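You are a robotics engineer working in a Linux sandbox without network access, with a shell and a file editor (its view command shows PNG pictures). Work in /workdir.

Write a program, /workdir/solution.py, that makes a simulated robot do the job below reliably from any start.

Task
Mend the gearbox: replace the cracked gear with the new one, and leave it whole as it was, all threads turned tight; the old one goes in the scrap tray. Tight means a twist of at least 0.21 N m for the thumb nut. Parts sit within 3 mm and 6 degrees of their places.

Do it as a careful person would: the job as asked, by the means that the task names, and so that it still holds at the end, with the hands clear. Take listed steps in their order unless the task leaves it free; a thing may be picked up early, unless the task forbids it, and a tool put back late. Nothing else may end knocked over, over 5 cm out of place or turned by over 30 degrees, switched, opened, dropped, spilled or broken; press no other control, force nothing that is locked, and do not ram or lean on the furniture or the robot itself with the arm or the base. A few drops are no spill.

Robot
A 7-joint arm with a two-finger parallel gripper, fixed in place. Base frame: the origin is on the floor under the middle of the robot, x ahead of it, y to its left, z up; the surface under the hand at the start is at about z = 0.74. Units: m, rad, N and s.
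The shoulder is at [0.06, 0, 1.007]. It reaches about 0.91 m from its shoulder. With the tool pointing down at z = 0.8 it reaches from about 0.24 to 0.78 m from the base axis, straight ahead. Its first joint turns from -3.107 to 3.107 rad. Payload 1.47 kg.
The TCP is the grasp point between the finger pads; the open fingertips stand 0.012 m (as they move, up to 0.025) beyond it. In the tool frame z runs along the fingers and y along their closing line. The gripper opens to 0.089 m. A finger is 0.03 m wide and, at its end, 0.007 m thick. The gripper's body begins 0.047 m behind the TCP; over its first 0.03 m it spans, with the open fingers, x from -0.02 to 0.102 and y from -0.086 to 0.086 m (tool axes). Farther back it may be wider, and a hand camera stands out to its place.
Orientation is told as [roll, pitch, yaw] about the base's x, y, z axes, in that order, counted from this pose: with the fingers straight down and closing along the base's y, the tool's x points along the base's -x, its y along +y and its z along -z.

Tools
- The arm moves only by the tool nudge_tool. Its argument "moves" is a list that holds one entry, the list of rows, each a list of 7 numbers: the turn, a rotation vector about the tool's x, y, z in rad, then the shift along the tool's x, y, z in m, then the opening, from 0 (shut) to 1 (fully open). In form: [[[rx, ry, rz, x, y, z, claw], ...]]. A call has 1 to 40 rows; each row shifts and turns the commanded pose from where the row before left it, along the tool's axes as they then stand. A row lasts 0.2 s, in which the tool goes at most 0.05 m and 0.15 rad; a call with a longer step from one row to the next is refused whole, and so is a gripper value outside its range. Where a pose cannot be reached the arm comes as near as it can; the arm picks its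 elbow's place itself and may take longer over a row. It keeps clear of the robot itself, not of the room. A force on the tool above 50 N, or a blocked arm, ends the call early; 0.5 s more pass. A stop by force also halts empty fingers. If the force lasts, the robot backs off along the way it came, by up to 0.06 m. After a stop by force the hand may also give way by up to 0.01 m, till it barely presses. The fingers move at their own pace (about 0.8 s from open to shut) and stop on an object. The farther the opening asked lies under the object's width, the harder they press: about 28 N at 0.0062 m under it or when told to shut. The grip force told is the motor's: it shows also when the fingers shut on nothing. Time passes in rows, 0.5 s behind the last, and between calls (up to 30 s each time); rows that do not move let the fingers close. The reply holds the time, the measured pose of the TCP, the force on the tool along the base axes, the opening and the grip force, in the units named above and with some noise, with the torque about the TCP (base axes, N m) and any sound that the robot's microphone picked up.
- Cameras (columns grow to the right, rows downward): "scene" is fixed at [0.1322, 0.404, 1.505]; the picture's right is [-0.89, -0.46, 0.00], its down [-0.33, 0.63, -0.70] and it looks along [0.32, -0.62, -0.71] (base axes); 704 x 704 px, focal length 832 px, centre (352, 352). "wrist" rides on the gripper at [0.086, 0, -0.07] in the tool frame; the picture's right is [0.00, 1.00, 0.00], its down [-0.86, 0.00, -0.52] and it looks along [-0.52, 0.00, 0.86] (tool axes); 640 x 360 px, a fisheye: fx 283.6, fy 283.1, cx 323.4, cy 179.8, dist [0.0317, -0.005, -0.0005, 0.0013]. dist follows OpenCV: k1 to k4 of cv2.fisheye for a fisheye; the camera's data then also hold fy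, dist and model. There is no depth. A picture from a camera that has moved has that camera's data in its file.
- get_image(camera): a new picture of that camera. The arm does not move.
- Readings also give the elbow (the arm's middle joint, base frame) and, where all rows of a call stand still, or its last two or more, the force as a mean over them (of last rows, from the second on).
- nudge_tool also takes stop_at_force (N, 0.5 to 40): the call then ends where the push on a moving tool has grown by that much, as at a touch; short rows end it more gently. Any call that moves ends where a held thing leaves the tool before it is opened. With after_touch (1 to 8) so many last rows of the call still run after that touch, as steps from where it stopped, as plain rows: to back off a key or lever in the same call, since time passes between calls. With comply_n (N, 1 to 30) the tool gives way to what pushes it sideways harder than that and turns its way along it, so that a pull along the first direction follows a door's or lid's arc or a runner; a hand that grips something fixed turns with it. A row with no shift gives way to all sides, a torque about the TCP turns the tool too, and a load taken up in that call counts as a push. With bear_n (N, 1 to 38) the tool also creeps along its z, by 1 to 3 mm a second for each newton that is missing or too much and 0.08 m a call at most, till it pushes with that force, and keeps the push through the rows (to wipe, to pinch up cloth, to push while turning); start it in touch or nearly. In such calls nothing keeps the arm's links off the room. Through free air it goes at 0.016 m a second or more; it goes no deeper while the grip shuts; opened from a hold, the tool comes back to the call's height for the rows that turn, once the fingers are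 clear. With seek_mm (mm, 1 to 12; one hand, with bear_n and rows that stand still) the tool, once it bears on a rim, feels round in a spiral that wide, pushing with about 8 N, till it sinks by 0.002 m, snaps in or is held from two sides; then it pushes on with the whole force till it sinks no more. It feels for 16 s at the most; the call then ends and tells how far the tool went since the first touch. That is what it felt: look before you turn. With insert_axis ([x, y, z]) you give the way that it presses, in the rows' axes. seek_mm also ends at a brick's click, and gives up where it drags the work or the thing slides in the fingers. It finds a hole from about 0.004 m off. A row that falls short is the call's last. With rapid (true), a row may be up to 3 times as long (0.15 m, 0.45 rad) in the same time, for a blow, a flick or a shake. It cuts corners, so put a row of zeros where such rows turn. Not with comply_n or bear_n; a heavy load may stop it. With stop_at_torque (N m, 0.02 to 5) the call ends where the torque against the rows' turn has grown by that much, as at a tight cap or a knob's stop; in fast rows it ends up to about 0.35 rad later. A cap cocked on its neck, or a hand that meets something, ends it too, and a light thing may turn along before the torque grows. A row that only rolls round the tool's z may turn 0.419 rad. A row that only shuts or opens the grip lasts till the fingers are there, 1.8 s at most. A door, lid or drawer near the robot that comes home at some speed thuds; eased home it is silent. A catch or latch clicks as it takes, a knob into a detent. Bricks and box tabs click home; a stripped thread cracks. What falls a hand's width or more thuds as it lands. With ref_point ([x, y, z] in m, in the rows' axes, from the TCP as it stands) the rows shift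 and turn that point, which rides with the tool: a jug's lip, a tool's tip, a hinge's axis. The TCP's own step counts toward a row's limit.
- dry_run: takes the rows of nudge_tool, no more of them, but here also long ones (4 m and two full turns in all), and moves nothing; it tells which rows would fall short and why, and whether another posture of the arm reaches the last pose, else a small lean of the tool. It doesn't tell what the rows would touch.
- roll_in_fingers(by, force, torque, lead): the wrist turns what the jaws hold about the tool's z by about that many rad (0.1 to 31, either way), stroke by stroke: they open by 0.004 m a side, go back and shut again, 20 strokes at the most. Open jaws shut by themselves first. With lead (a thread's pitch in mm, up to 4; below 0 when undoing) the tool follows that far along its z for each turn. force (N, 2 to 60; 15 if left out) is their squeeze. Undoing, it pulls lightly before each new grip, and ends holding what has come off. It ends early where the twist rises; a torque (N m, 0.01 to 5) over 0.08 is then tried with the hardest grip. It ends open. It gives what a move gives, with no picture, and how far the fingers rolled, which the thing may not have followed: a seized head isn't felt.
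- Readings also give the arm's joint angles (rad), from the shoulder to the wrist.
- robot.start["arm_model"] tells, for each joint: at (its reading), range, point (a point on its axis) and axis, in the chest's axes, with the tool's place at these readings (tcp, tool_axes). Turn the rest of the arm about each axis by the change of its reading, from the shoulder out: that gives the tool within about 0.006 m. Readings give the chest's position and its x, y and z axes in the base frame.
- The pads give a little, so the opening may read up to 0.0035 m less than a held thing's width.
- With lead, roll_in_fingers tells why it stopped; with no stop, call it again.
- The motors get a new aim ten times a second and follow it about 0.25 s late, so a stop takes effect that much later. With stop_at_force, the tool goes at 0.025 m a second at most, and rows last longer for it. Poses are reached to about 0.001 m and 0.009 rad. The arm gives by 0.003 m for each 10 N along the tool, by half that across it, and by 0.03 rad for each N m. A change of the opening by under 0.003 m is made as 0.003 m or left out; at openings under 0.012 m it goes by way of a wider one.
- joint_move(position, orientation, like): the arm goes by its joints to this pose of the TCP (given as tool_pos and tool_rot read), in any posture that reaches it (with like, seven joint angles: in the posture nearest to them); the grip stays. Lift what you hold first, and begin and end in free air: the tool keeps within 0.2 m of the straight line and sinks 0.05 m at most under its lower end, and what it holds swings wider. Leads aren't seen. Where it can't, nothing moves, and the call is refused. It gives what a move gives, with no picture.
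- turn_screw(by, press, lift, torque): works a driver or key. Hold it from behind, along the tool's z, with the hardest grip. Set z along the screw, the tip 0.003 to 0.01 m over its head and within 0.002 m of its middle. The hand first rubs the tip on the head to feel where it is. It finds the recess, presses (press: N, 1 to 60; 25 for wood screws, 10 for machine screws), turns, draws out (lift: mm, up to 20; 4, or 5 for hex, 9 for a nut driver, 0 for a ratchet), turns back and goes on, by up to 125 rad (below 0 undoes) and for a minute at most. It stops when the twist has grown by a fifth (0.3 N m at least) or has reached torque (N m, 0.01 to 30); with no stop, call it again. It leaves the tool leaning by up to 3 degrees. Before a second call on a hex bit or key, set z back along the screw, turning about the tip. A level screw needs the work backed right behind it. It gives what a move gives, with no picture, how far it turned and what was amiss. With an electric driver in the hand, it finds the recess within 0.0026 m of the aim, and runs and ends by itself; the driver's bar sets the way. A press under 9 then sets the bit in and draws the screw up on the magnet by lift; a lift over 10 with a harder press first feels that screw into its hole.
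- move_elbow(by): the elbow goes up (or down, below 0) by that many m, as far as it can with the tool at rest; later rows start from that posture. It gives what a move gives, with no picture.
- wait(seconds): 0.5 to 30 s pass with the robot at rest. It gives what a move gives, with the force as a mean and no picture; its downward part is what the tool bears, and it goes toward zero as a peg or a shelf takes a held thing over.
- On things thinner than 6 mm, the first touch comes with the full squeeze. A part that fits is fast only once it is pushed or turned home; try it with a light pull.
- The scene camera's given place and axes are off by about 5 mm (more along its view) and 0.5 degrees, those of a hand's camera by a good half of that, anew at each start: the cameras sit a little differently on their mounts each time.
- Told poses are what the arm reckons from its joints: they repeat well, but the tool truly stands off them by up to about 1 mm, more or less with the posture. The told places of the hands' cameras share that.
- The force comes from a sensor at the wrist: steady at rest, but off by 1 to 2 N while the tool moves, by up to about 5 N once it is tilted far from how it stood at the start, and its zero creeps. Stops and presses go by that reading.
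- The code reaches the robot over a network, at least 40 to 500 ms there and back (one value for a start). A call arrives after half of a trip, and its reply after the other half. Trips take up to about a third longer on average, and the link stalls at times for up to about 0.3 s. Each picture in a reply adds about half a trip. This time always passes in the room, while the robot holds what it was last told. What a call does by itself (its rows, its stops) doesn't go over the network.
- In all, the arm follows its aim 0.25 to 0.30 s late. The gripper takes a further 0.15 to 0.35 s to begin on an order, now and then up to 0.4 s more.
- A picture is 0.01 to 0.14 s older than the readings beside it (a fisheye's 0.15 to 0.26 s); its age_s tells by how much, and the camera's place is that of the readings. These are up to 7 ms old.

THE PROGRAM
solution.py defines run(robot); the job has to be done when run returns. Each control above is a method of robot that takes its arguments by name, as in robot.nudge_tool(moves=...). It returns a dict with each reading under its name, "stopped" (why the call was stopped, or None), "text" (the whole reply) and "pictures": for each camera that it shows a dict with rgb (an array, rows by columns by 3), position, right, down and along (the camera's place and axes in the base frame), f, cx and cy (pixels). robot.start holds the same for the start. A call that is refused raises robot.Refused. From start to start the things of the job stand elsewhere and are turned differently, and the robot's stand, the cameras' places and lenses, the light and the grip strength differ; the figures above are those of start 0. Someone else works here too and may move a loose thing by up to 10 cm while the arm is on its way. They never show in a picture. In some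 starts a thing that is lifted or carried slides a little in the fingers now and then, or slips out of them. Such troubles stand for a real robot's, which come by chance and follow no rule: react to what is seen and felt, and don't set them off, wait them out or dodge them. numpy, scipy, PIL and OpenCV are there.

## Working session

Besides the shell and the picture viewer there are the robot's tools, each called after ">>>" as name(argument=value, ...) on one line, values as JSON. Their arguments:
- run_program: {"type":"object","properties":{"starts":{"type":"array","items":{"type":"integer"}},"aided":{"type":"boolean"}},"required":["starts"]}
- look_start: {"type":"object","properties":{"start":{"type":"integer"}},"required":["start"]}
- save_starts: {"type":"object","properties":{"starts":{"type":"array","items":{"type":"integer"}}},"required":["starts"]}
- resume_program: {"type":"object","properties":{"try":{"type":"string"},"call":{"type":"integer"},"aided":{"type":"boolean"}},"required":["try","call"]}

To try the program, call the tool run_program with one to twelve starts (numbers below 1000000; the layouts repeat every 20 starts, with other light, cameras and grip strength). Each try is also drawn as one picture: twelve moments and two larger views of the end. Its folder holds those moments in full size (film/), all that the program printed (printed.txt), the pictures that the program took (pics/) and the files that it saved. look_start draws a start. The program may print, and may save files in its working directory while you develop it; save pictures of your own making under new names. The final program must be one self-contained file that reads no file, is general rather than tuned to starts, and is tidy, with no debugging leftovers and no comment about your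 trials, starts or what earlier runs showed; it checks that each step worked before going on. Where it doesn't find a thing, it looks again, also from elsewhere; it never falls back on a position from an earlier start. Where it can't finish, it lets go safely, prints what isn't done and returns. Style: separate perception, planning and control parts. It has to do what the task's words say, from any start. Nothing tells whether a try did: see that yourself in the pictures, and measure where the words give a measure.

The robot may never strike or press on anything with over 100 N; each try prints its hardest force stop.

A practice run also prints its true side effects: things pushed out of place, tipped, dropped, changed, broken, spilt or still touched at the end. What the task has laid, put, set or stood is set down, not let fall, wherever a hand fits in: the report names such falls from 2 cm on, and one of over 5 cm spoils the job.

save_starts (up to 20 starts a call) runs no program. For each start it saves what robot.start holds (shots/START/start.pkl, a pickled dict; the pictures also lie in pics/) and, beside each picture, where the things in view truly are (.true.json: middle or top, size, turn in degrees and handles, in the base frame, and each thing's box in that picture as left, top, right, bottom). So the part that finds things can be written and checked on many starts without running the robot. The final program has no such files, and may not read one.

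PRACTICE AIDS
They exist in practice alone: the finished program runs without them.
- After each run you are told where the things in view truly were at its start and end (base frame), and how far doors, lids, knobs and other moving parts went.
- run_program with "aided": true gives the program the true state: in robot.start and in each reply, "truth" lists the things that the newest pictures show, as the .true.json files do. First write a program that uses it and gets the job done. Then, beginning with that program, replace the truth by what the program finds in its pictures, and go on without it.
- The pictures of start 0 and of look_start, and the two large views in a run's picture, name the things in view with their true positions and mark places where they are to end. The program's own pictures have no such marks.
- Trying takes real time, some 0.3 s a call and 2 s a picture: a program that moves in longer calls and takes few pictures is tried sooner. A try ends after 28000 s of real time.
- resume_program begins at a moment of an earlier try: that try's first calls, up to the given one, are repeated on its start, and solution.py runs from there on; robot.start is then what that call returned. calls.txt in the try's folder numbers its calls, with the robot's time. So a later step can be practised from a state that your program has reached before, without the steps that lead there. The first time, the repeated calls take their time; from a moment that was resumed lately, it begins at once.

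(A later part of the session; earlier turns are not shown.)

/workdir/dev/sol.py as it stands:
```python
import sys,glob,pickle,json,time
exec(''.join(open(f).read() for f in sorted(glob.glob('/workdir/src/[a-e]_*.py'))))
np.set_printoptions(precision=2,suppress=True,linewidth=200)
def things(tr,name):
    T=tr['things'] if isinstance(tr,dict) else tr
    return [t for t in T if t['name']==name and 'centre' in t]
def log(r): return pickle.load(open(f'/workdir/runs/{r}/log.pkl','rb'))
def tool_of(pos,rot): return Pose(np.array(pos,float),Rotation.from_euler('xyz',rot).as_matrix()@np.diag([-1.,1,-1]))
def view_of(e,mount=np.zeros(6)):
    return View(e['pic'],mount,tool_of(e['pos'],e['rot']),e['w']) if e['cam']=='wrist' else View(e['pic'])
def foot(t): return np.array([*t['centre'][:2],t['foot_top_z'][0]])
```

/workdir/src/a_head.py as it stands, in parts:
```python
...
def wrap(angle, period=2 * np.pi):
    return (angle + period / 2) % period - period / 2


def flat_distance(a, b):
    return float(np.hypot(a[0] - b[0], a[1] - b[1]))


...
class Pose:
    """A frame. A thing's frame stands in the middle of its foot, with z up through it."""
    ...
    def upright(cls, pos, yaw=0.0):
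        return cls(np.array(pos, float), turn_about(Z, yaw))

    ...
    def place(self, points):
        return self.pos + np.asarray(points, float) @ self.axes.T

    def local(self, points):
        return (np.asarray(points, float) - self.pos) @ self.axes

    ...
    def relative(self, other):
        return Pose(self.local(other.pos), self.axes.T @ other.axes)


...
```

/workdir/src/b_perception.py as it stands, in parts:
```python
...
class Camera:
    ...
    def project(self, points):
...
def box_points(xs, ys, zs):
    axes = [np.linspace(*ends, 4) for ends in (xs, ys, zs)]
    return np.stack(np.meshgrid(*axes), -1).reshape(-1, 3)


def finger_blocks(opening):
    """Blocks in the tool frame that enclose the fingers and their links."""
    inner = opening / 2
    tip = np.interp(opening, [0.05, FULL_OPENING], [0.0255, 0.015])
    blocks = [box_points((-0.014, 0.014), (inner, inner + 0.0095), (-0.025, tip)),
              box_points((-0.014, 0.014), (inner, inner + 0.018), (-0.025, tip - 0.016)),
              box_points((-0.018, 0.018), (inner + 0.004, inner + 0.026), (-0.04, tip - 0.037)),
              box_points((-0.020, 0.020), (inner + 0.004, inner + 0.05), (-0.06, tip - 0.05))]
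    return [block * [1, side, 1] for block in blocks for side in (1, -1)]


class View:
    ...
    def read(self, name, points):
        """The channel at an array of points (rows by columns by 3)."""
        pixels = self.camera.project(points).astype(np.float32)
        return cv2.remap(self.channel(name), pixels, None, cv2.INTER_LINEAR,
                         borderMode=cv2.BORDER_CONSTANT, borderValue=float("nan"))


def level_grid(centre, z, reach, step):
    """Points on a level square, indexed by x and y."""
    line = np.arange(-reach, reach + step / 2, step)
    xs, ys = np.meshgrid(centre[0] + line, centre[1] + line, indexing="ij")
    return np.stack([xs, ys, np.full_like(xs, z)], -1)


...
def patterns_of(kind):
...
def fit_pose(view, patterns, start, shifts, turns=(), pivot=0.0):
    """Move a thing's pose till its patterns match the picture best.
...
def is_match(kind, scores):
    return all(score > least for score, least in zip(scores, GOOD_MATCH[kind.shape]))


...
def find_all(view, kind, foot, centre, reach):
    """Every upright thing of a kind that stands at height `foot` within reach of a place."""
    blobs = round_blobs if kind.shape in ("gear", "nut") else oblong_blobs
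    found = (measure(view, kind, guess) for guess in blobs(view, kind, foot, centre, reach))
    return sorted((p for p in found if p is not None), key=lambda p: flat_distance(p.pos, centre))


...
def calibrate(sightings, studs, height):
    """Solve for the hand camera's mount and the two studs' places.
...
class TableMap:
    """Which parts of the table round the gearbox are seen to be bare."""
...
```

```bash
cd /workdir && cat > dev/t3.py <<'E'
exec(open('/workdir/dev/sol.py').read())
mounts={}; ims=[]; fm=[]
def calib(L,N):
    mount=np.zeros(6); studs=N.copy()
    for slack in (0.014,0.004):
        S=[];sc=[]
        for e in L:
            v=view_of(e,mount)
            for k in range(2):
                p,q=fit_pose(v,patterns_of(NUT),Pose.upright([*studs[k],0.81]),[slack*X,slack*Y])
                if is_match(NUT,q): S.append((e['pic'],k,v.camera.project(p.place(NUT.height*Z)))); sc.append(q)
        mount,studs,err=calibrate(S,studs,0.827)
    return mount,studs,err,len(S),np.min(sc,0)
for s in (0,1,2,4,5,8,10,15,16):
    L=[e for e in log(f'010_start{s}' if s else '002_start0') if e['cam']=='wrist']
    tr=json.load(open(f'shots/{s}/pics/000_scene.true.json'))
    N=np.array([t['centre'][:2] for t in things(tr,'thumb nut')])
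    t0=time.time()
    mount,studs,err,n,sc=calib(L[:8] if s else L[:7],N); mounts[s]=mount
    print(s,n,sc,'t',mount[:3]*1e3,np.degrees(mount[3:]),'err',(studs-N).ravel()*1e3,'%.2f px'%err,'%.1fs'%(time.time()-t0))
    if not s: continue
    g=foot(things(tr,'green gear')[0]); k=foot(things(tr,'cracked gear')[0]); c=(g+k)/2; psi=np.arctan2(*(k-g)[1::-1])
    box=Pose.upright([*c[:2],0.74],psi)
    tn=foot(things(tr,'new gear')[0]); tt=things(tr,'scrap tray')[0]
    for e in (L[0],L[1],L[-1]):
        v=view_of(e,mount); t0=time.time()
        f=find_all(v,NEW,0.74,box.pos,0.4)
        o=''
        if f:
            a=fit_pose(v,patterns_of(NEW)[:1],f[0],[0.003*X,0.003*Y]); b=fit_pose(v,patterns_of(NEW)[1:],f[0],[0.003*X,0.003*Y])
            o=f'{(f[0].pos-tn)[:2]*1e3} wheel-bore {v.tool.axes.T@(a[0].pos-b[0].pos)*1e3} {np.array(a[1]+b[1])}'
        g=find_all(v,TRAY,0.74,box.pos,0.4)
        print('   ',e['tag'],len(f),o,'tray',len(g),g and ((g[0].pos-foot(tt))[:2]*1e3,round(float(wrap(np.degrees(g[0].yaw)-tt['yaw'],180)),1)),'%.1fs'%(time.time()-t0))
    m=TableMap([view_of(e,mount) for e in L[:2]],box)
    o=view_of(L[0],mount); px=o.camera.project(m.grid).astype(np.float32); a=cv2.remap(L[0]['pic']['rgb'],px,None,cv2.INTER_LINEAR)[:,:,::-1].copy()
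    a[m.bare]=a[m.bare]*[0.6,1.3,0.6]; ims.append(cv2.resize(a,None,fx=2.5,fy=2.5))
    if s in(1,4,16,10):
        for e in (L[0],L[8]):
            v=view_of(e,mount); a=np.clip(e['pic']['rgb'][:,:,::-1]*1.5,0,255).astype(np.uint8).copy()
            cv2.drawContours(a,cv2.findContours(v.hidden,cv2.RETR_LIST,cv2.CHAIN_APPROX_NONE)[0],-1,(0,255,255),1); fm.append(a[180:,80:560])
pickle.dump(mounts,open('dev/mounts.pkl','wb'))
cv2.imwrite('view/a.png',np.vstack([np.hstack(ims[:4]),np.hstack(ims[4:])]))
cv2.imwrite('view/b.png',np.vstack([np.hstack(fm[:4]),np.hstack(fm[4:])]))
E
python dev/t3.py
```

```text
0 12 [0.77 0.42] t [ 2.12 -0.94 -1.25] [-0.03 -0.02 -0.45] err [0.36 1.44 0.27 1.12] 0.21 px 1.0s
1 13 [0.76 0.58] t [-0.77 -0.81  4.51] [-0.07 -0.35  0.02] err [1.09 0.47 1.06 0.13] 0.17 px 1.1s
    v1 1 [2.51 1.19] wheel-bore [-0.44  0.2   0.  ] [0.67 0.68] tray 1 (array([2.05, 3.79]), 0.4) 0.5s
    v2 0  tray 1 (array([-1.91,  0.65]), -0.9) 0.5s
    new 1 [1.83 0.6 ] wheel-bore [-0.1  -0.21 -0.  ] [0.9  0.95] tray 0 [] 0.5s
2 12 [0.85 0.53] t [ 0.34 -0.2   1.85] [-0.19 -0.05 -0.19] err [-1.28 -1.05 -1.25 -0.8 ] 0.22 px 0.9sTraceback (most recent call last):
  File "/workdir/dev/t3.py", line 24, in <module>
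    tn=foot(things(tr,'new gear')[0]); tt=things(tr,'scrap tray')[0]
                                          ~~~~~~~~~~~~~~~~~~~~~~~^^^
IndexError: list index out of range
```

View /workdir/view/a.png

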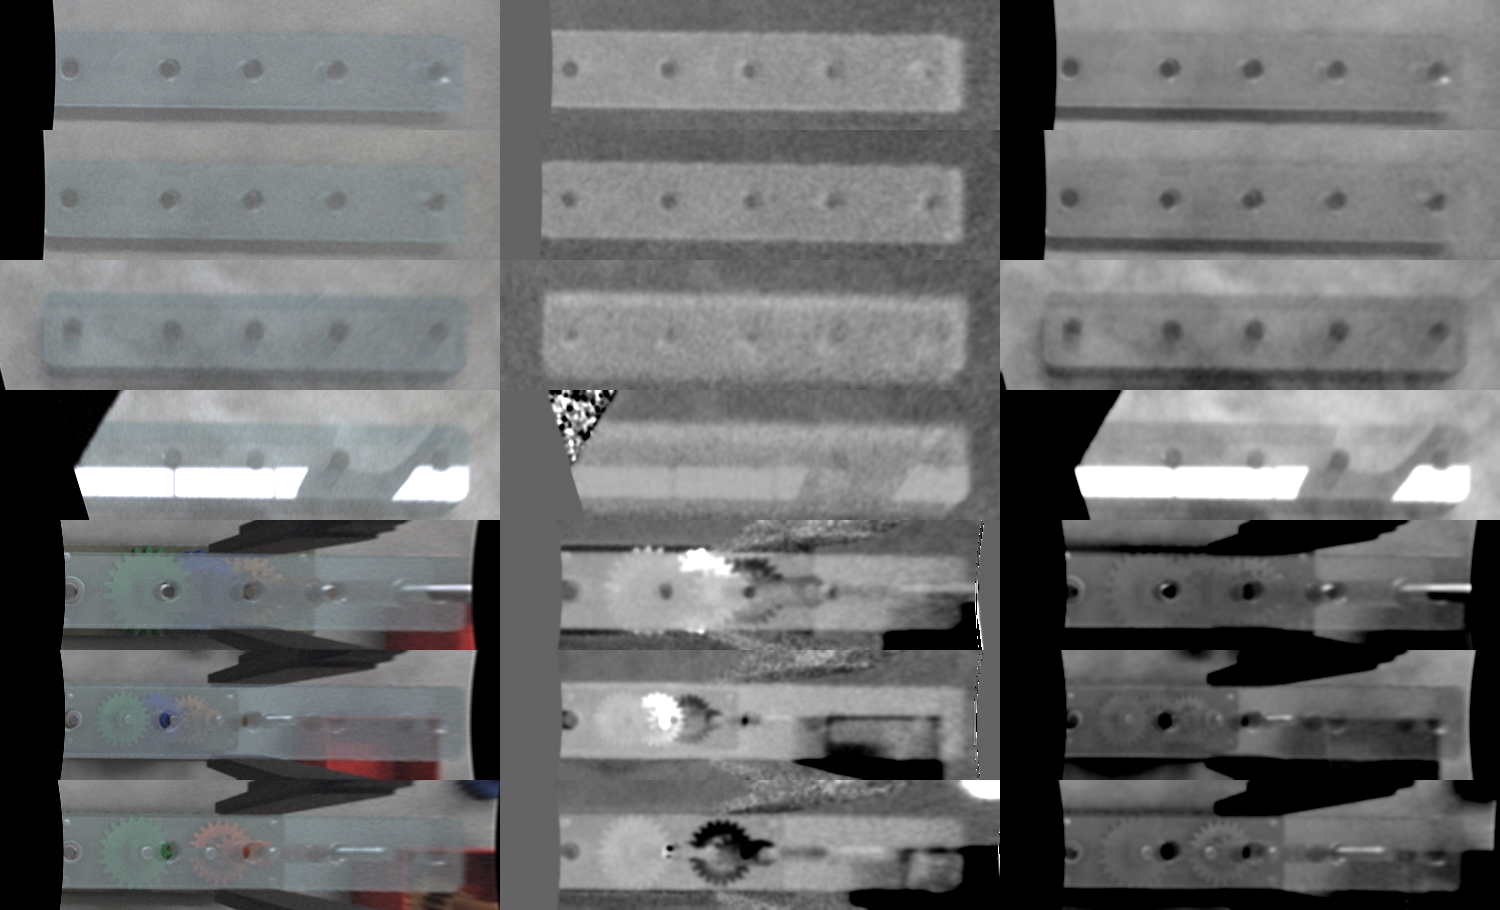

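View /workdir/view/b.png

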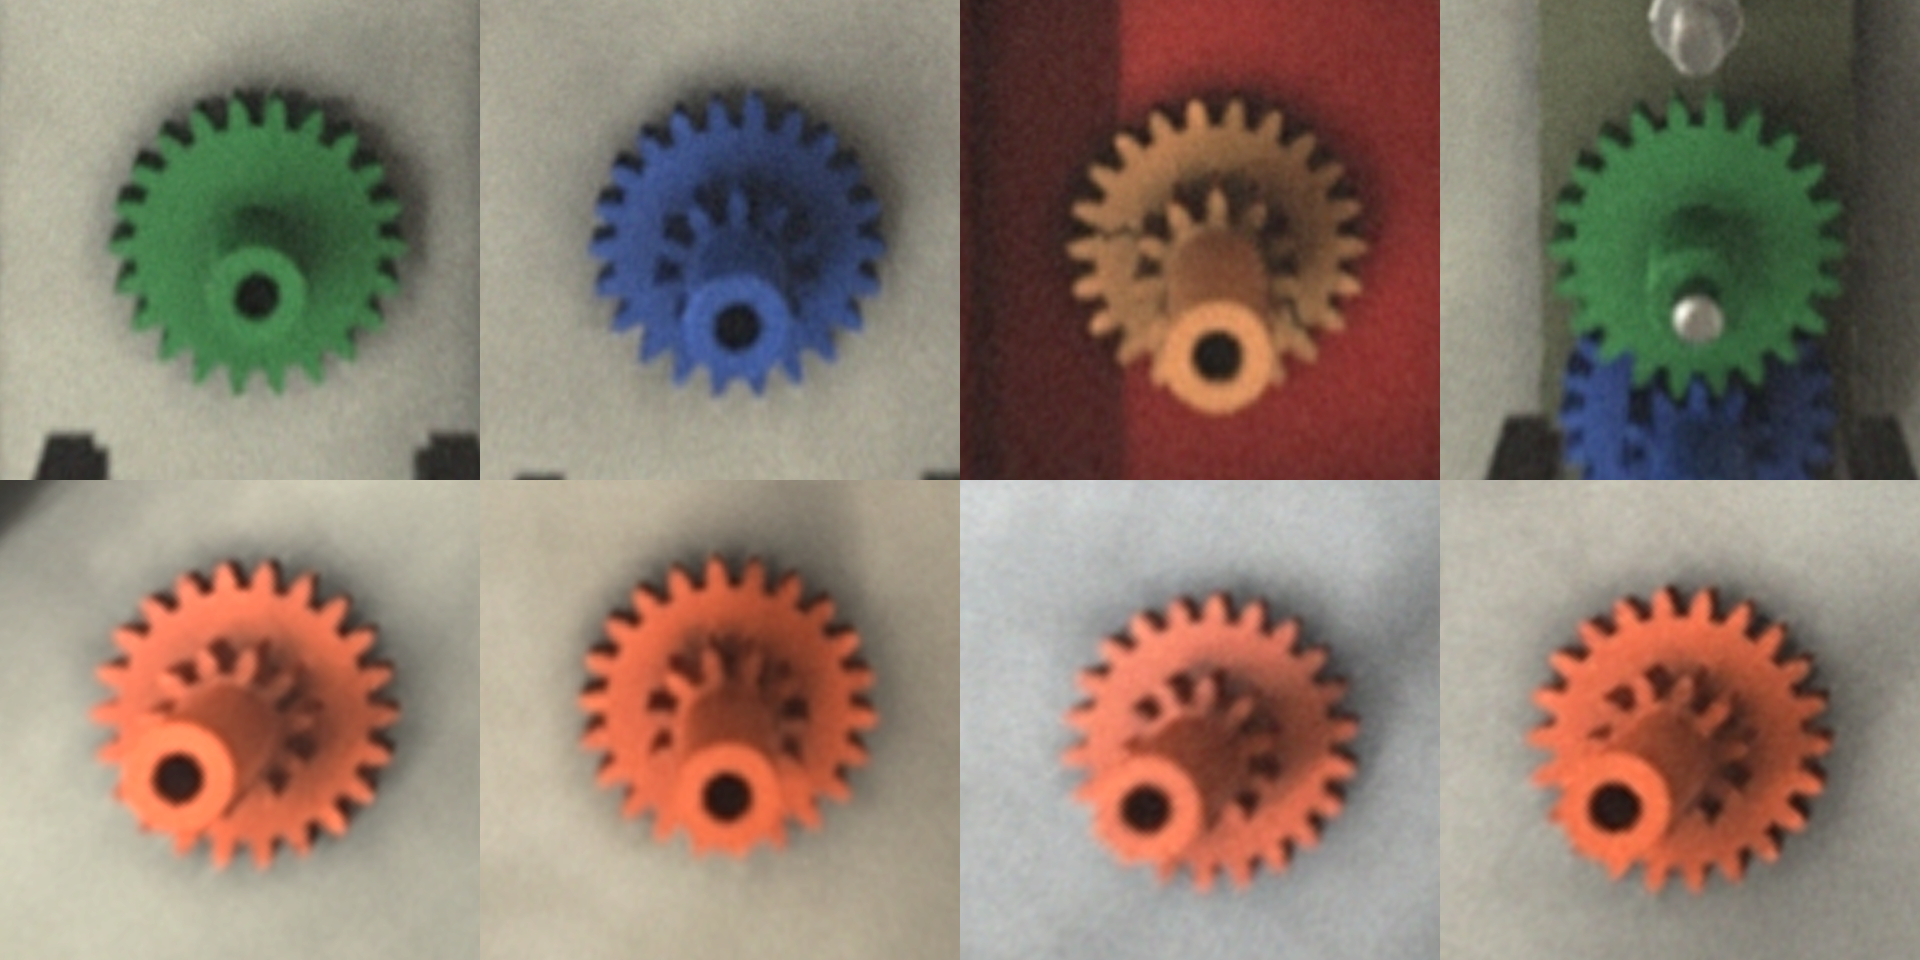

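```bash
cd /workdir && sed -i "s/tt=things(tr,'scrap tray')\[0\]/tt=[t for t in tr['things'] if t['name']=='scrap tray' and 'top' in t][0]; tt=dict(centre=tt['top'],foot_top_z=[0.74],yaw=tt['yaw'])/" dev/t3.py && python dev/t3.py
```

```text
0 12 [0.77 0.42] t [ 2.12 -0.94 -1.25] [-0.03 -0.02 -0.45] err [0.36 1.44 0.27 1.12] 0.21 px 1.0s
1 13 [0.76 0.58] t [-0.77 -0.81  4.51] [-0.07 -0.35  0.02] err [1.09 0.47 1.06 0.13] 0.17 px 1.1s
    v1 1 [2.51 1.19] wheel-bore [-0.44  0.2   0.  ] [0.67 0.68] tray 1 (array([2.05, 3.79]), 0.4) 0.5s
    v2 0  tray 1 (array([-1.91,  0.65]), -0.9) 0.4s
    new 1 [1.83 0.6 ] wheel-bore [-0.1  -0.21 -0.  ] [0.9  0.95] tray 0 [] 0.5s
2 12 [0.85 0.53] t [ 0.34 -0.2   1.85] [-0.19 -0.05 -0.19] err [-1.28 -1.05 -1.25 -0.8 ] 0.22 px 0.9s
    v1 0  tray 1 (array([ -0.89, -10.26]), 0.2) 0.5s
    v2 0  tray 1 (array([-1.71, -1.76]), 0.1) 0.5s
    new 1 [-0.87 -1.32] wheel-bore [-0.02 -0.04  0.  ] [0.93 0.95] tray 0 [] 0.4s
4 14 [0.86 0.51] t [ 2.57 -2.83 -4.86] [-0.27  0.16  0.02] err [0.61 1.21 1.08 0.93] 0.28 px 0.9s
    v1 1 [ 1.78 -0.49] wheel-bore [ 0.02 -0.25 -0.  ] [0.84 0.93] tray 1 (array([  8.94, -10.12]), -2.7) 0.5s
    v2 1 [0.58 0.41] wheel-bore [-0.49 -0.21  0.  ] [0.77 0.83] tray 1 (array([ 1.41, -0.23]), 0.4) 0.4s
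    new 1 [1.14 0.47] wheel-bore [-0.02 -0.22  0.  ] [0.88 0.96] tray 1 (array([ 24.11, -25.4 ]), 87.8) 0.4s
5 14 [0.74 0.4 ] t [-1.16 -1.13 -1.18] [-0.37 -0.05 -0.08] err [-0.89 -1.41 -0.75 -1.55] 0.18 px 0.9s
    v1 1 [ 0.52 -1.02] wheel-bore [0.14 0.28 0.  ] [0.87 0.93] tray 1 (array([0.21, 1.15]), -0.0) 0.4s
    v2 1 [-1.14 -0.42] wheel-bore [-0.77  0.03  0.  ] [0.79 0.87] tray 1 (array([-2.11, -0.57]), -0.6) 0.5s
    new 1 [-0.7  -0.47] wheel-bore [-0.09 -0.08 -0.  ] [0.91 0.96] tray 0 [] 0.6s
8 13 [0.88 0.59] t [ 2.11 -2.01  2.96] [-0.05  0.07  0.18] err [-1.34  0.93 -1.29  0.62] 0.16 px 0.9s
    v1 1 [-0.94  0.81] wheel-bore [0.03 0.61 0.  ] [0.64 0.53] tray 1 (array([ 6.73, -7.16]), -2.9) 0.5s
    v2 0  tray 1 (array([ 0.28, -0.06]), 0.7) 0.4s
    new 1 [-1.41  1.31] wheel-bore [-0.   -0.06 -0.  ] [0.9  0.96] tray 0 [] 0.4s
10 13 [0.84 0.44] t [-0.29  2.1   1.57] [-0.27  0.08  0.41] err [ 0.16  0.56 -0.26  0.84] 0.16 px 0.9s
    v1 1 [0.36 0.98] wheel-bore [ 0.4   0.52 -0.  ] [0.66 0.59] tray 1 (array([3.31, 1.95]), -0.0) 0.5s
    v2 1 [-0.07  1.63] wheel-bore [-0.49 -0.78  0.  ] [0.69 0.72] tray 1 (array([0.14, 1.74]), 0.1) 0.5s
    new 1 [1.   1.55] wheel-bore [-0.06 -0.06  0.  ] [0.9  0.95] tray 0 [] 0.5s
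15 13 [0.9 0.5] t [2.09 2.84 0.9 ] [-0.21  0.04 -0.26] err [-1.12  0.42 -1.15  0.19] 0.16 px 0.9s
    v1 1 [-0.4  -0.63] wheel-bore [ 0.18  0.6  -0.  ] [0.73 0.89] tray 1 (array([ -2.01, -13.57]), -2.0) 0.6s
    v2 1 [-1.28  0.19] wheel-bore [-0.06 -0.56  0.  ] [0.69 0.9 ] tray 1 (array([-0.37, -1.29]), 0.3) 0.4s
    new 1 [-0.77 -0.05] wheel-bore [ 0.04 -0.11 -0.  ] [0.91 0.96] tray 0 [] 0.4s
16 13 [0.93 0.5 ] t [-1.62  1.54 -9.1 ] [-0.01 -0.02 -0.28] err [-0.28 -0.74 -0.11 -1.02] 0.13 px 0.9s
    v1 0  tray 1 (array([-0.09, -4.24]), 0.7) 0.4s
    v2 1 [-0.81 -1.29] wheel-bore [ 0.29 -0.48 -0.  ] [0.82 0.94] tray 1 (array([-3.66, -2.42]), 1.9) 0.4s
    new 1 [-0.62 -1.05] wheel-bore [-0.17 -0.26 -0.  ] [0.87 0.95] tray 0 [] 0.4s
```

View /workdir/view/a.png

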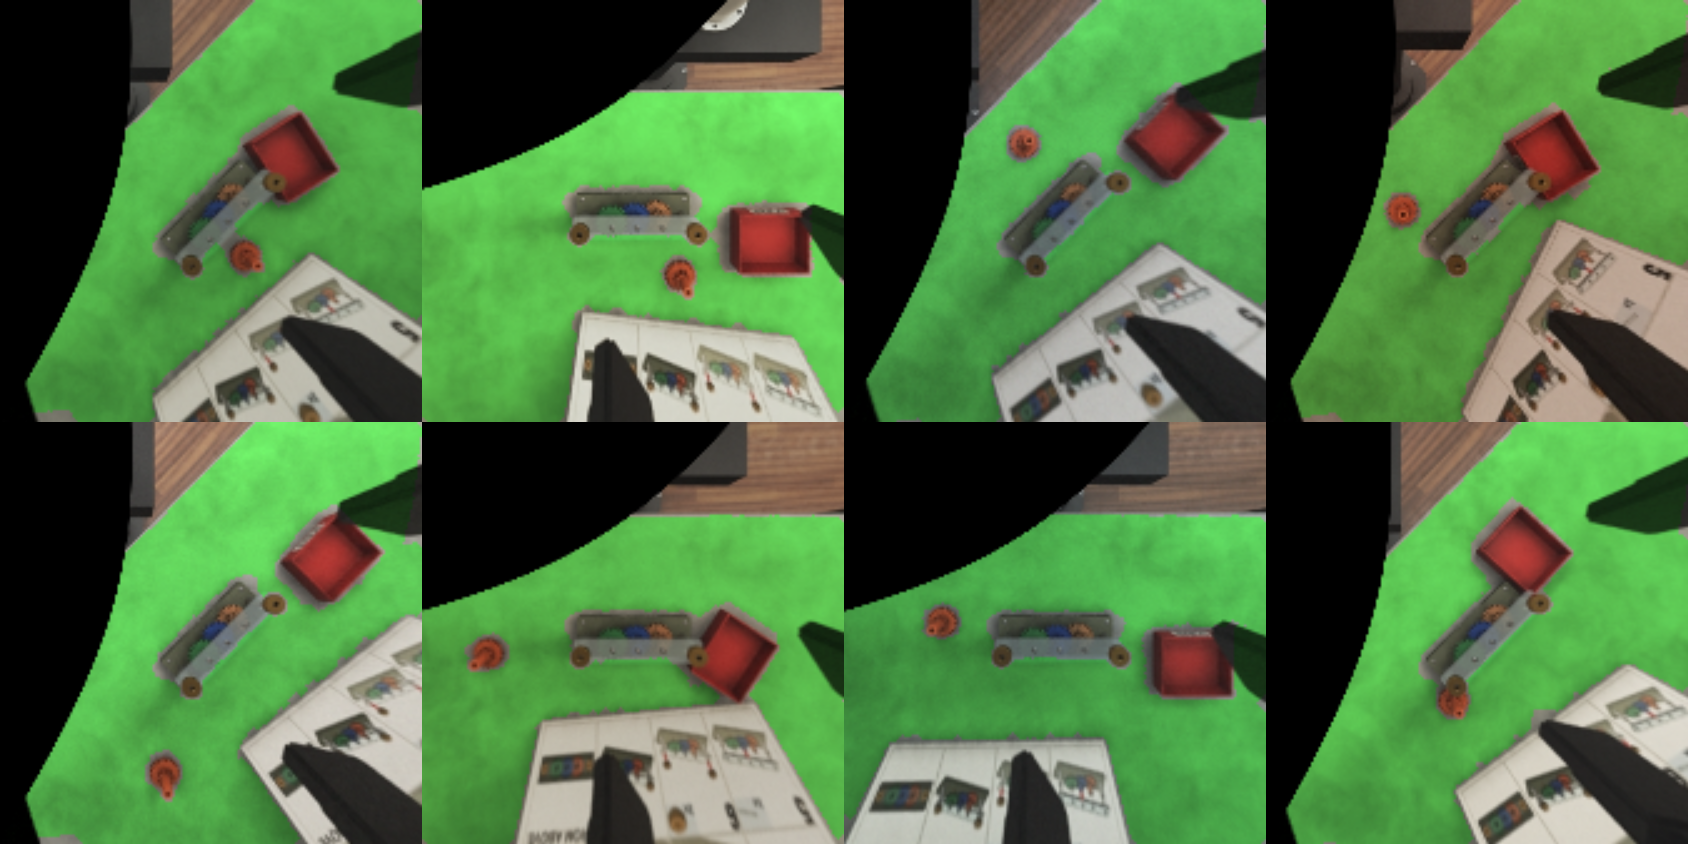

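View /workdir/view/b.png

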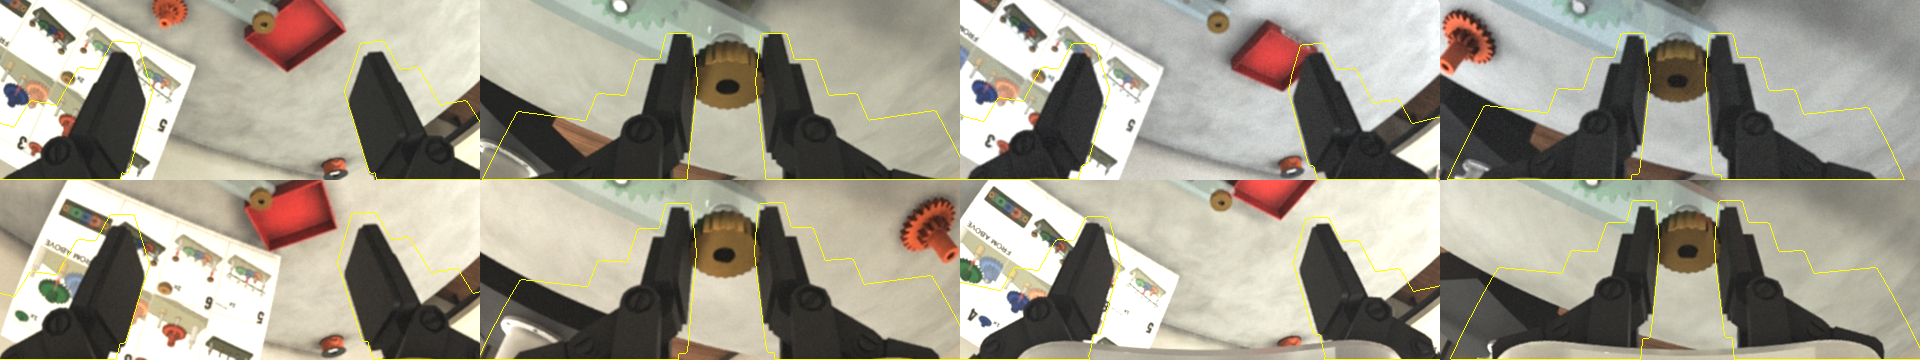

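```bash
cd /workdir && python - <<'E'
import re
s=open('src/b_perception.py').read()
s=s.replace('''    """Blocks in the tool frame that enclose the fingers and their links."""''','''    """Blocks in the tool frame that enclose the fingers, their links and the palm."""''')
s=s.replace('''              box_points((-0.014, 0.014), (inner, inner + 0.018), (-0.025, tip - 0.016)),
              box_points((-0.018, 0.018), (inner + 0.004, inner + 0.026), (-0.04, tip - 0.037)),
              box_points((-0.020, 0.020), (inner + 0.004, inner + 0.05), (-0.06, tip - 0.05))]''','''              box_points((-0.014, 0.014), (inner, inner + 0.016), (-0.025, tip - 0.016)),
              box_points((-0.016, 0.016), (inner + 0.004, inner + 0.023), (-0.04, tip - 0.037)),
              box_points((-0.016, 0.016), (inner + 0.004, inner + 0.04), (-0.06, tip - 0.056)),
              box_points((-0.020, 0.022), (0.0, 0.06), (-0.06, -0.046))]''')
open('src/b_perception.py','w').write(s)
E
cat > dev/t4.py <<'E'
exec(open('/workdir/dev/sol.py').read())
mount=pickle.load(open('dev/mounts.pkl','rb'))[0]
K={'green gear':GREEN,'blue gear':BLUE,'cracked gear':CRACKED,'new gear':NEW,'thumb nut':NUT,'acrylic cover':COVER}
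for r in ('004','005','006','007'):
  for i,e in enumerate(log(r+'_start0')):
    if e['cam']!='wrist' or e['tag'] in('turn','tight') or (r=='004' and i%4): continue
    v=view_of(e,mount); T=v.tool
    for name,k in K.items():
        for t in things(e['truth'],name):
            f=foot(t); d=flat_distance(f,T.pos)
            if d<0.005 and abs(e['w']-k.width)<0.003 and T.pos[2]-f[2]<0.07:
                pats=patterns_of(k); st=Pose(T.place([0,0,T.pos[2]-f[2]]),T.axes@np.diag([1,-1,-1.]))
                x,y,z=T.axes.T; t0=time.time()
                a,qa=fit_pose(v,pats,st,[0.006*x,0.002*y])
                b,qb=fit_pose(v,pats,st,[0.006*x,0.006*z],[0.12*y],k.height-k.depth/2)
                A=T.relative(a); B=T.relative(b)
                print(r,i,e['tag'],name,'HELD true',T.local(f)*1e3,'xy',A.pos[:2]*1e3,np.array(qa),'xz',B.pos[::2]*1e3,'tilt %.1f'%np.degrees(B.axes[0,2]),np.array(qb)[:2],'%.1fs'%(time.time()-t0))
            elif abs(f[2]-0.74)<0.002 and (d<0.02 or (k is COVER and i<15)):
                g=find_all(v,k,0.74,f,0.13)
                print(r,i,e['tag'],name,'TABLE',len(g),*((g[0].pos[:2]*1e3,f[:2]*1e3,round(np.degrees(g[0].yaw),2),np.array(fit_pose(v,patterns_of(k),g[0],[1e-4*X])[1])) if g else ()))
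E
python dev/t4.py
```

```text
004 0 thumb nut thumb nut HELD true [ 0.48 -0.16 28.1 ] xy [0.46 1.82] [0.94 0.51] xz [-2.19 27.75] tilt 8.9 [0.76 0.79] 0.1s
004 4 thumb nut thumb nut HELD true [ 0.11 -0.16 29.3 ] xy [-0.21  1.54] [0.94 0.53] xz [-3.07 29.37] tilt 8.2 [0.79 0.77] 0.1s
004 8 thumb nut thumb nut TABLE 1 [371.23 -20.63] [370. -21.] 0.0 [0.96 0.87]
004 12 thumb nut thumb nut HELD true [-0.77 -0.17 28.  ] xy [-1.17  1.89] [0.94 0.53] xz [-9.39 32.99] tilt 8.7 [0.8  0.73] 0.1s
004 16 thumb nut thumb nut HELD true [-0.91 -1.01 29.3 ] xy [-0.97  1.53] [0.92 0.48] xz [-1.45 27.12] tilt 8.6 [0.75 0.81] 0.1s
005 1 coverheld acrylic cover HELD true [ 0.24 -0.18 20.7 ] xy [ 0.13 -1.46] [0.65 0.32 0.6  0.75 0.57 0.79] xz [ 1.74 21.82] tilt -7.4 [0.61 0.51] 0.3s
005 2 coverup acrylic cover HELD true [-0.26 -0.38 21.3 ] xy [ 0.4  -0.92] [0.65 0.52 0.34 0.51 0.9  0.76] xz [ 1.73 21.64] tilt -3.2 [0.68 0.37] 0.2s
005 3 coverup2 acrylic cover HELD true [-0.26 -0.08 20.8 ] xy [ 0.39 -0.65] [0.68 0.62 0.58 0.67 0.79 0.64] xz [ 0.22 20.84] tilt 0.2 [0.67 0.6 ] 0.3s
005 4 coverdown acrylic cover TABLE 1 [ 309.23 -199.67] [ 309. -200.] 89.83 [0.9  0.92 0.88 0.88 0.9  0.7 ]
005 5 coverdown2 acrylic cover TABLE 1 [ 309.89 -199.85] [ 309. -200.] 89.73 [0.93 0.95 0.91 0.85 0.89 0.89]
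005 6 gears acrylic cover TABLE 0
005 7 gears2 acrylic cover TABLE 0
005 8 green gear above acrylic cover TABLE 1 [ 309.9 -200.3] [ 309. -200.] 90.01 [0.85 0.89 0.82 0.84 0.89 0.87]
005 9 green gear held green gear HELD true [ 0.98 -0.02 37.3 ] xy [4.6 2. ] [0.51 0.32] xz [ 5.87 29.54] tilt -2.4 [0.61 0.31] 0.1s
005 9 green gear held acrylic cover TABLE 1 [ 309.04 -199.74] [ 309. -200.] 89.67 [0.84 0.75 0.66 0.68 0.7  0.51]
005 10 green gear up green gear HELD true [ 0.28 -0.02 37.8 ] xy [-0.48 -0.51] [0.68 0.67] xz [ 3.89 32.61] tilt 2.8 [0.72 0.69] 0.1s
005 10 green gear up acrylic cover TABLE 1 [ 310.18 -199.88] [ 309. -200.] 89.83 [0.87 0.87 0.86 0.88 0.92 0.87]
005 11 green gear down green gear TABLE 1 [ 391.22 -200.58] [ 390. -201.] 0.0 [0.95 0.97]
005 11 green gear down acrylic cover TABLE 1 [ 308.81 -200.24] [ 309. -200.] 90.23 [0.91 0.87 0.85 0.92 0.91 0.85]
005 12 after green gear acrylic cover TABLE 0
005 13 blue gear above acrylic cover TABLE 1 [ 309.89 -199.51] [ 309. -200.] 89.67 [0.85 0.93 0.83 0.82 0.9  0.82]
005 14 blue gear held blue gear HELD true [ 0.05 -0.2  46.7 ] xy [3.92 2.49] [0.47 0.47] xz [ 3.25 38.85] tilt -3.6 [0.53 0.45] 0.1s
005 14 blue gear held acrylic cover TABLE 0
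005 15 blue gear up blue gear HELD true [ 0.55  0.1  47.1 ] xy [ 0.   -0.18] [0.69 0.6 ] xz [ 3.29 41.84] tilt 3.6 [0.72 0.63] 0.1s
005 16 blue gear down blue gear TABLE 1 [391.16  70.73] [390.  70.] 0.0 [0.9  0.97]
005 19 cracked gear held cracked gear HELD true [ 0.34 -0.03 57.9 ] xy [ 4.45 -1.97] [0.58 0.35] xz [ 5.83 52.34] tilt -6.7 [0.7  0.26] 0.1s
005 20 cracked gear up cracked gear HELD true [ 0.74  0.01 57.8 ] xy [ 0.33 -1.  ] [0.76 0.61] xz [ 3.52 53.11] tilt 1.8 [0.79 0.61] 0.1s
006 0 new gear above new gear TABLE 1 [ 446.29 -300.  ] [ 445. -300.] 0.0 [0.85 0.95]
006 0 new gear above acrylic cover TABLE 1 [ 309.48 -215.82] [ 309. -200.] 89.0 [ 0.72  0.5  -0.16 -0.11  0.2   0.  ]
006 1 new gear up new gear HELD true [-0.09  0.59 56.9 ] xy [-0.01 -0.63] [0.73 0.64] xz [ 3.55 52.12] tilt 1.0 [0.75 0.67] 0.1s
006 1 new gear up acrylic cover TABLE 1 [ 309.92 -199.84] [ 309. -200.] 90.14 [0.86 0.   0.88 0.92 0.91 0.93]
006 2 new gear over new gear HELD true [ 0.11 -0.31 57.  ] xy [ 0.04 -0.44] [0.72 0.64] xz [ 3.22 52.77] tilt 1.1 [0.74 0.64] 0.1s
006 2 new gear over acrylic cover TABLE 1 [ 310.13 -199.87] [ 309. -200.] 90.14 [0.87 0.   0.78 0.89 0.91 0.9 ]
006 3 new gear in new gear HELD true [ 0.71  0.09 56.7 ] xy [3.82 2.16] [0.56 0.42] xz [ 6.32 49.84] tilt -7.1 [0.67 0.5 ] 0.1s
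006 3 new gear in acrylic cover TABLE 1 [ 309.89 -199.96] [ 309. -200.] 90.06 [0.85 0.   0.   0.82 0.79 0.87]
006 4 new gear done acrylic cover TABLE 1 [ 310.23 -199.86] [ 309. -200.] 90.17 [0.87 0.   0.78 0.91 0.9  0.9 ]
006 5 blue gear above blue gear TABLE 1 [391.29  70.38] [390.  70.] 0.0 [0.89 0.96]
006 5 blue gear above acrylic cover TABLE 0
006 6 blue gear up acrylic cover TABLE 1 [ 309.77 -199.58] [ 309. -200.] 89.64 [0.86 0.94 0.86 0.86 0.86 0.84]
006 7 blue gear over acrylic cover TABLE 1 [ 310.2  -200.13] [ 309. -200.] 89.93 [0.83 0.87 0.86 0.81 0.89 0.83]
006 8 blue gear in acrylic cover TABLE 1 [ 309.99 -199.81] [ 309. -200.] 89.7 [0.72 0.   0.7  0.69 0.81 0.74]
006 9 blue gear twist acrylic cover TABLE 0
006 10 blue gear twist acrylic cover TABLE 1 [ 309.18 -199.77] [ 309. -200.] 89.86 [0.8  0.96 0.81 0.91 0.61 0.51]
006 11 blue gear twist acrylic cover TABLE 1 [ 309.3  -200.05] [ 309. -200.] 90.12 [0.69 0.   0.77 0.77 0.82 0.78]
006 12 blue gear done acrylic cover TABLE 1 [ 309.8  -198.61] [ 309. -200.] 90.16 [0.87 0.   0.88 0.77 0.81 0.79]
006 13 green gear above green gear TABLE 1 [ 391.74 -200.56] [ 390. -201.] 0.0 [0.93 0.96]
006 13 green gear above acrylic cover TABLE 1 [ 309.65 -199.88] [ 309. -200.] 89.77 [0.89 0.89 0.86 0.91 0.92 0.92]
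006 14 green gear up green gear HELD true [ 1.35  0.92 36.8 ] xy [ 0.65 -0.  ] [0.68 0.68] xz [ 4.46 32.69] tilt 0.9 [0.72 0.69] 0.1s
006 14 green gear up acrylic cover TABLE 1 [ 309.89 -200.07] [ 309. -200.] 89.96 [0.87 0.89 0.84 0.89 0.91 0.83]
006 15 green gear over green gear HELD true [ 0.45 -0.17 36.8 ] xy [ 0.56 -0.39] [0.66 0.67] xz [ 1.06 33.87] tilt 6.7 [0.67 0.62] 0.1s
006 16 green gear in green gear HELD true [ 1.48 -0.08 36.99] xy [-0.86 -0.12] [0.58 0.43] xz [ 5.71 30.47] tilt -1.1 [0.68 0.49] 0.1s
006 17 green gear twist green gear HELD true [ 1.02  0.11 36.9 ] xy [4.92 2.58] [0.57 0.45] xz [ 5.35 29.03] tilt -5.3 [0.5  0.44] 0.1s
006 19 cover over acrylic cover HELD true [-0.45  0.36 26.6 ] xy [-0.67 -0.67] [0.68 0.49 0.45 0.65 0.9  0.71] xz [ 0.41 26.94] tilt -3.0 [0.72 0.19] 0.2s
006 20 cover in acrylic cover HELD true [-0.25 -0.23 26.2 ] xy [-0.13 -0.97] [0.67 0.06 0.65 0.77 0.61 0.77] xz [ 0.32 24.6 ] tilt -2.1 [ 0.66 -0.08] 0.2s
007 0 above thumb nut TABLE 2 [371.6  -20.43] [370. -21.] 0.0 [0.95 0.93]
007 1 over thumb nut HELD true [ 0.1  -0.52 29.2 ] xy [1.06 2.15] [0.95 0.54] xz [-6.39 33.57] tilt 8.9 [0.74 0.7 ] 0.1s
007 2 on thumb nut HELD true [ 0.19 -0.29 30.5 ] xy [-0.09  2.  ] [0.98 0.53] xz [-7.5  34.97] tilt 8.9 [0.75 0.65] 0.1s
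007 19 above thumb nut TABLE 1 [370.19 -89.17] [369. -89.] 0.0 [0.94 0.92]
007 20 over thumb nut HELD true [-0.34 -0.27 28.3 ] xy [0.47 1.77] [0.96 0.55] xz [ 1.1  25.67] tilt 7.2 [0.77 0.83] 0.1s
007 21 on thumb nut HELD true [ 0.24 -0.48 28.8 ] xy [-0.25  2.01] [0.97 0.53] xz [-9.05 35.  ] tilt 7.3 [0.79 0.65] 0.1s
```

```bash
cd /workdir && cat > dev/t5.py <<'E'
exec(open('/workdir/dev/sol.py').read())
mount=pickle.load(open('dev/mounts.pkl','rb'))[0]
K={'green gear':GREEN,'blue gear':BLUE,'cracked gear':CRACKED,'new gear':NEW,'thumb nut':NUT,'acrylic cover':COVER}
ims=[]
rs=np.arange(0.021,0.0335,0.001)
print(' '*22,rs*1e3)
for r,i,name in [('005',11,'green gear'),('005',16,'blue gear'),('006',0,'new gear'),('005',10,'green gear'),('005',15,'blue gear'),('006',1,'new gear'),('006',14,'green gear'),('007',1,'thumb nut'),('004',4,'thumb nut'),('007',20,'thumb nut')]:
    e=log(r+'_start0')[i]; k=K[name]; v=view_of(e,mount); T=v.tool
    f=min([foot(t) for t in things(e['truth'],name)],key=lambda f:flat_distance(f,T.pos))
    st=Pose(T.place([0,0,T.pos[2]-f[2]]),T.axes@np.diag([1,-1,-1.])) if f[2]>0.745 else Pose.upright(f+[0.001,0,0],T.yaw)
    x,y,z=T.axes.T
    a,q=fit_pose(v,patterns_of(k),st,[0.003*x,0.003*y])
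    h,qh=fit_pose(v,[p for p in patterns_of(k) if len(p.points)==216][:1],st,[0.003*x,0.003*y])
    print(r,i,name,T.relative(a).pos*1e3,np.array(q),'hole only',T.relative(h).pos*1e3,qh)
    g=a.place(level_grid((0,0),WHEEL_TOP if k is not NUT else k.height,0.04,0.00021))
    im=cv2.remap(v.colour,v.camera.project(g).astype(np.float32),None,cv2.INTER_LINEAR)[::-1,::-1,::-1]
    im=np.clip(im*200,0,255).astype(np.uint8).copy(); c=im.shape[0]//2
    for rr in ((0.0244,0.030) if k is not NUT else (0.0043,0.0145)): cv2.circle(im,(c,c),int(rr/0.00021),(0,255,255),1)
    ims.append(im)
    if k is NUT: continue
    for nm,a0 in (('near',0),('side',np.pi/2)):
        th=a0+np.linspace(-2,2,80,endpoint=False)*2*np.pi/22
        P=np.stack([rs[:,None]*np.cos(th),rs[:,None]*np.sin(th),rs[:,None]*0*th+WHEEL_TOP],-1)
        I=v.read(('paint',k),a.place(P)); m=I.mean(1); top=m[:3].max()
        print('   ',nm,'mean',m/top,'\n        ripple',2*np.abs((I*np.exp(22j*th)).mean(1))/top)
cv2.imwrite('view/a.png',np.vstack([np.hstack(ims[:5]),np.hstack(ims[5:])]))
E
python dev/t5.py
```

```text
                       [21. 22. 23. 24. 25. 26. 27. 28. 29. 30. 31. 32. 33.]
005 11 green gear [ 0.87 -0.53 96.6 ] [0.95 0.97] hole only [ 0.83 -0.41 96.6 ] [0.9693281051638339]
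    near mean [1.   1.   0.97 0.87 0.73 0.62 0.54 0.45 0.32 0.19 0.08 0.02 0.01] 
        ripple [0.02 0.01 0.03 0.11 0.25 0.34 0.38 0.39 0.34 0.21 0.09 0.03 0.01]
    side mean [0.97 0.99 1.   0.95 0.83 0.7  0.61 0.53 0.39 0.22 0.08 0.01 0.01] 
        ripple [0.   0.   0.01 0.08 0.21 0.34 0.4  0.41 0.35 0.22 0.08 0.01 0.  ]
005 16 blue gear [  0.39  -0.76 107.  ] [0.9  0.97] hole only [  0.36  -0.63 107.  ] [0.9724877494144036]
    near mean [0.97 1.   1.   0.92 0.79 0.69 0.63 0.55 0.43 0.28 0.15 0.08 0.06] 
        ripple [0.03 0.03 0.04 0.12 0.26 0.37 0.41 0.42 0.36 0.24 0.11 0.04 0.01]
    side mean [0.91 0.97 1.   0.97 0.87 0.76 0.68 0.59 0.44 0.24 0.09 0.03 0.01] 
        ripple [0.06 0.06 0.05 0.07 0.17 0.29 0.36 0.39 0.34 0.23 0.1  0.02 0.01]
006 0 new gear [ -0.03  -1.28 149.8 ] [0.85 0.95] hole only [ -0.03  -1.21 149.8 ] [0.9512423666834604]
    near mean [0.97 1.   0.99 0.93 0.83 0.73 0.63 0.53 0.39 0.24 0.11 0.03 0.01] 
        ripple [0.03 0.04 0.05 0.11 0.2  0.28 0.35 0.36 0.32 0.23 0.12 0.04 0.01]
    side mean [0.94 0.98 1.   0.97 0.91 0.82 0.72 0.59 0.43 0.26 0.1  0.03 0.01] 
        ripple [0.02 0.02 0.01 0.05 0.12 0.21 0.31 0.37 0.36 0.25 0.1  0.02 0.01]
005 10 green gear [-0.48 -0.5  37.8 ] [0.68 0.67] hole only [-0.45 -0.89 37.8 ] [0.6835317033491967]
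    near mean [0.95 0.99 1.   0.93 0.8  0.72 0.68 0.56 0.4  0.33 0.26 0.19 0.13] 
        ripple [0.03 0.03 0.02 0.16 0.35 0.44 0.46 0.49 0.42 0.3  0.19 0.14 0.11]
    side mean [nan nan nan nan nan nan nan nan nan nan nan nan nan] 
        ripple [nan nan nan nan nan nan nan nan nan nan nan nan nan]
005 15 blue gear [-0.17  0.16 47.1 ] [0.68 0.62] hole only [-0.35  0.32 47.1 ] [0.6231366410965693]
    near mean [0.97 1.   0.99 0.89 0.76 0.68 0.57 0.45 0.36 0.29 0.22 0.15 0.07] 
        ripple [0.03 0.03 0.02 0.14 0.31 0.39 0.43 0.4  0.33 0.22 0.15 0.12 0.07]
    side mean [nan nan nan nan nan nan nan nan nan nan nan nan nan] 
        ripple [nan nan nan nan nan nan nan nan nan nan nan nan nan]
006 1 new gear [-0.04 -0.6  56.9 ] [0.73 0.64] hole only [-0.76 -0.57 56.9 ] [0.6816129664338845]
    near mean [0.97 1.   1.   0.9  0.77 0.69 0.64 0.56 0.44 0.35 0.27 0.17 0.05] 
        ripple [0.03 0.03 0.03 0.14 0.3  0.4  0.41 0.44 0.42 0.31 0.21 0.15 0.07]
    side mean [nan nan nan nan nan nan nan nan nan nan nan nan nan] 
        ripple [nan nan nan nan nan nan nan nan nan nan nan nan nan]
006 14 green gear [ 0.59 -0.   36.8 ] [0.68 0.68] hole only [ 0.62 -0.   36.8 ] [0.6847097852397742]
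    near mean [0.94 0.98 1.   0.93 0.8  0.71 0.65 0.6  0.48 0.35 0.27 0.22 0.12] 
        ripple [0.05 0.03 0.02 0.15 0.35 0.44 0.47 0.47 0.42 0.3  0.2  0.15 0.12]
    side mean [nan nan nan nan nan nan nan nan nan nan nan nan nan] 
        ripple [nan nan nan nan nan nan nan nan nan nan nan nan nan]
007 1 thumb nut [ 1.07  2.15 29.2 ] [0.95 0.54] hole only [ 1.1   1.99 29.2 ] [0.9507575508263828]
004 4 thumb nut [-0.21  1.45 29.3 ] [0.94 0.53] hole only [-0.39  1.41 29.3 ] [0.9407761540512479]
007 20 thumb nut [ 0.41  1.65 28.3 ] [0.96 0.54] hole only [ 0.52  1.55 28.3 ] [0.9661367646464876]
```

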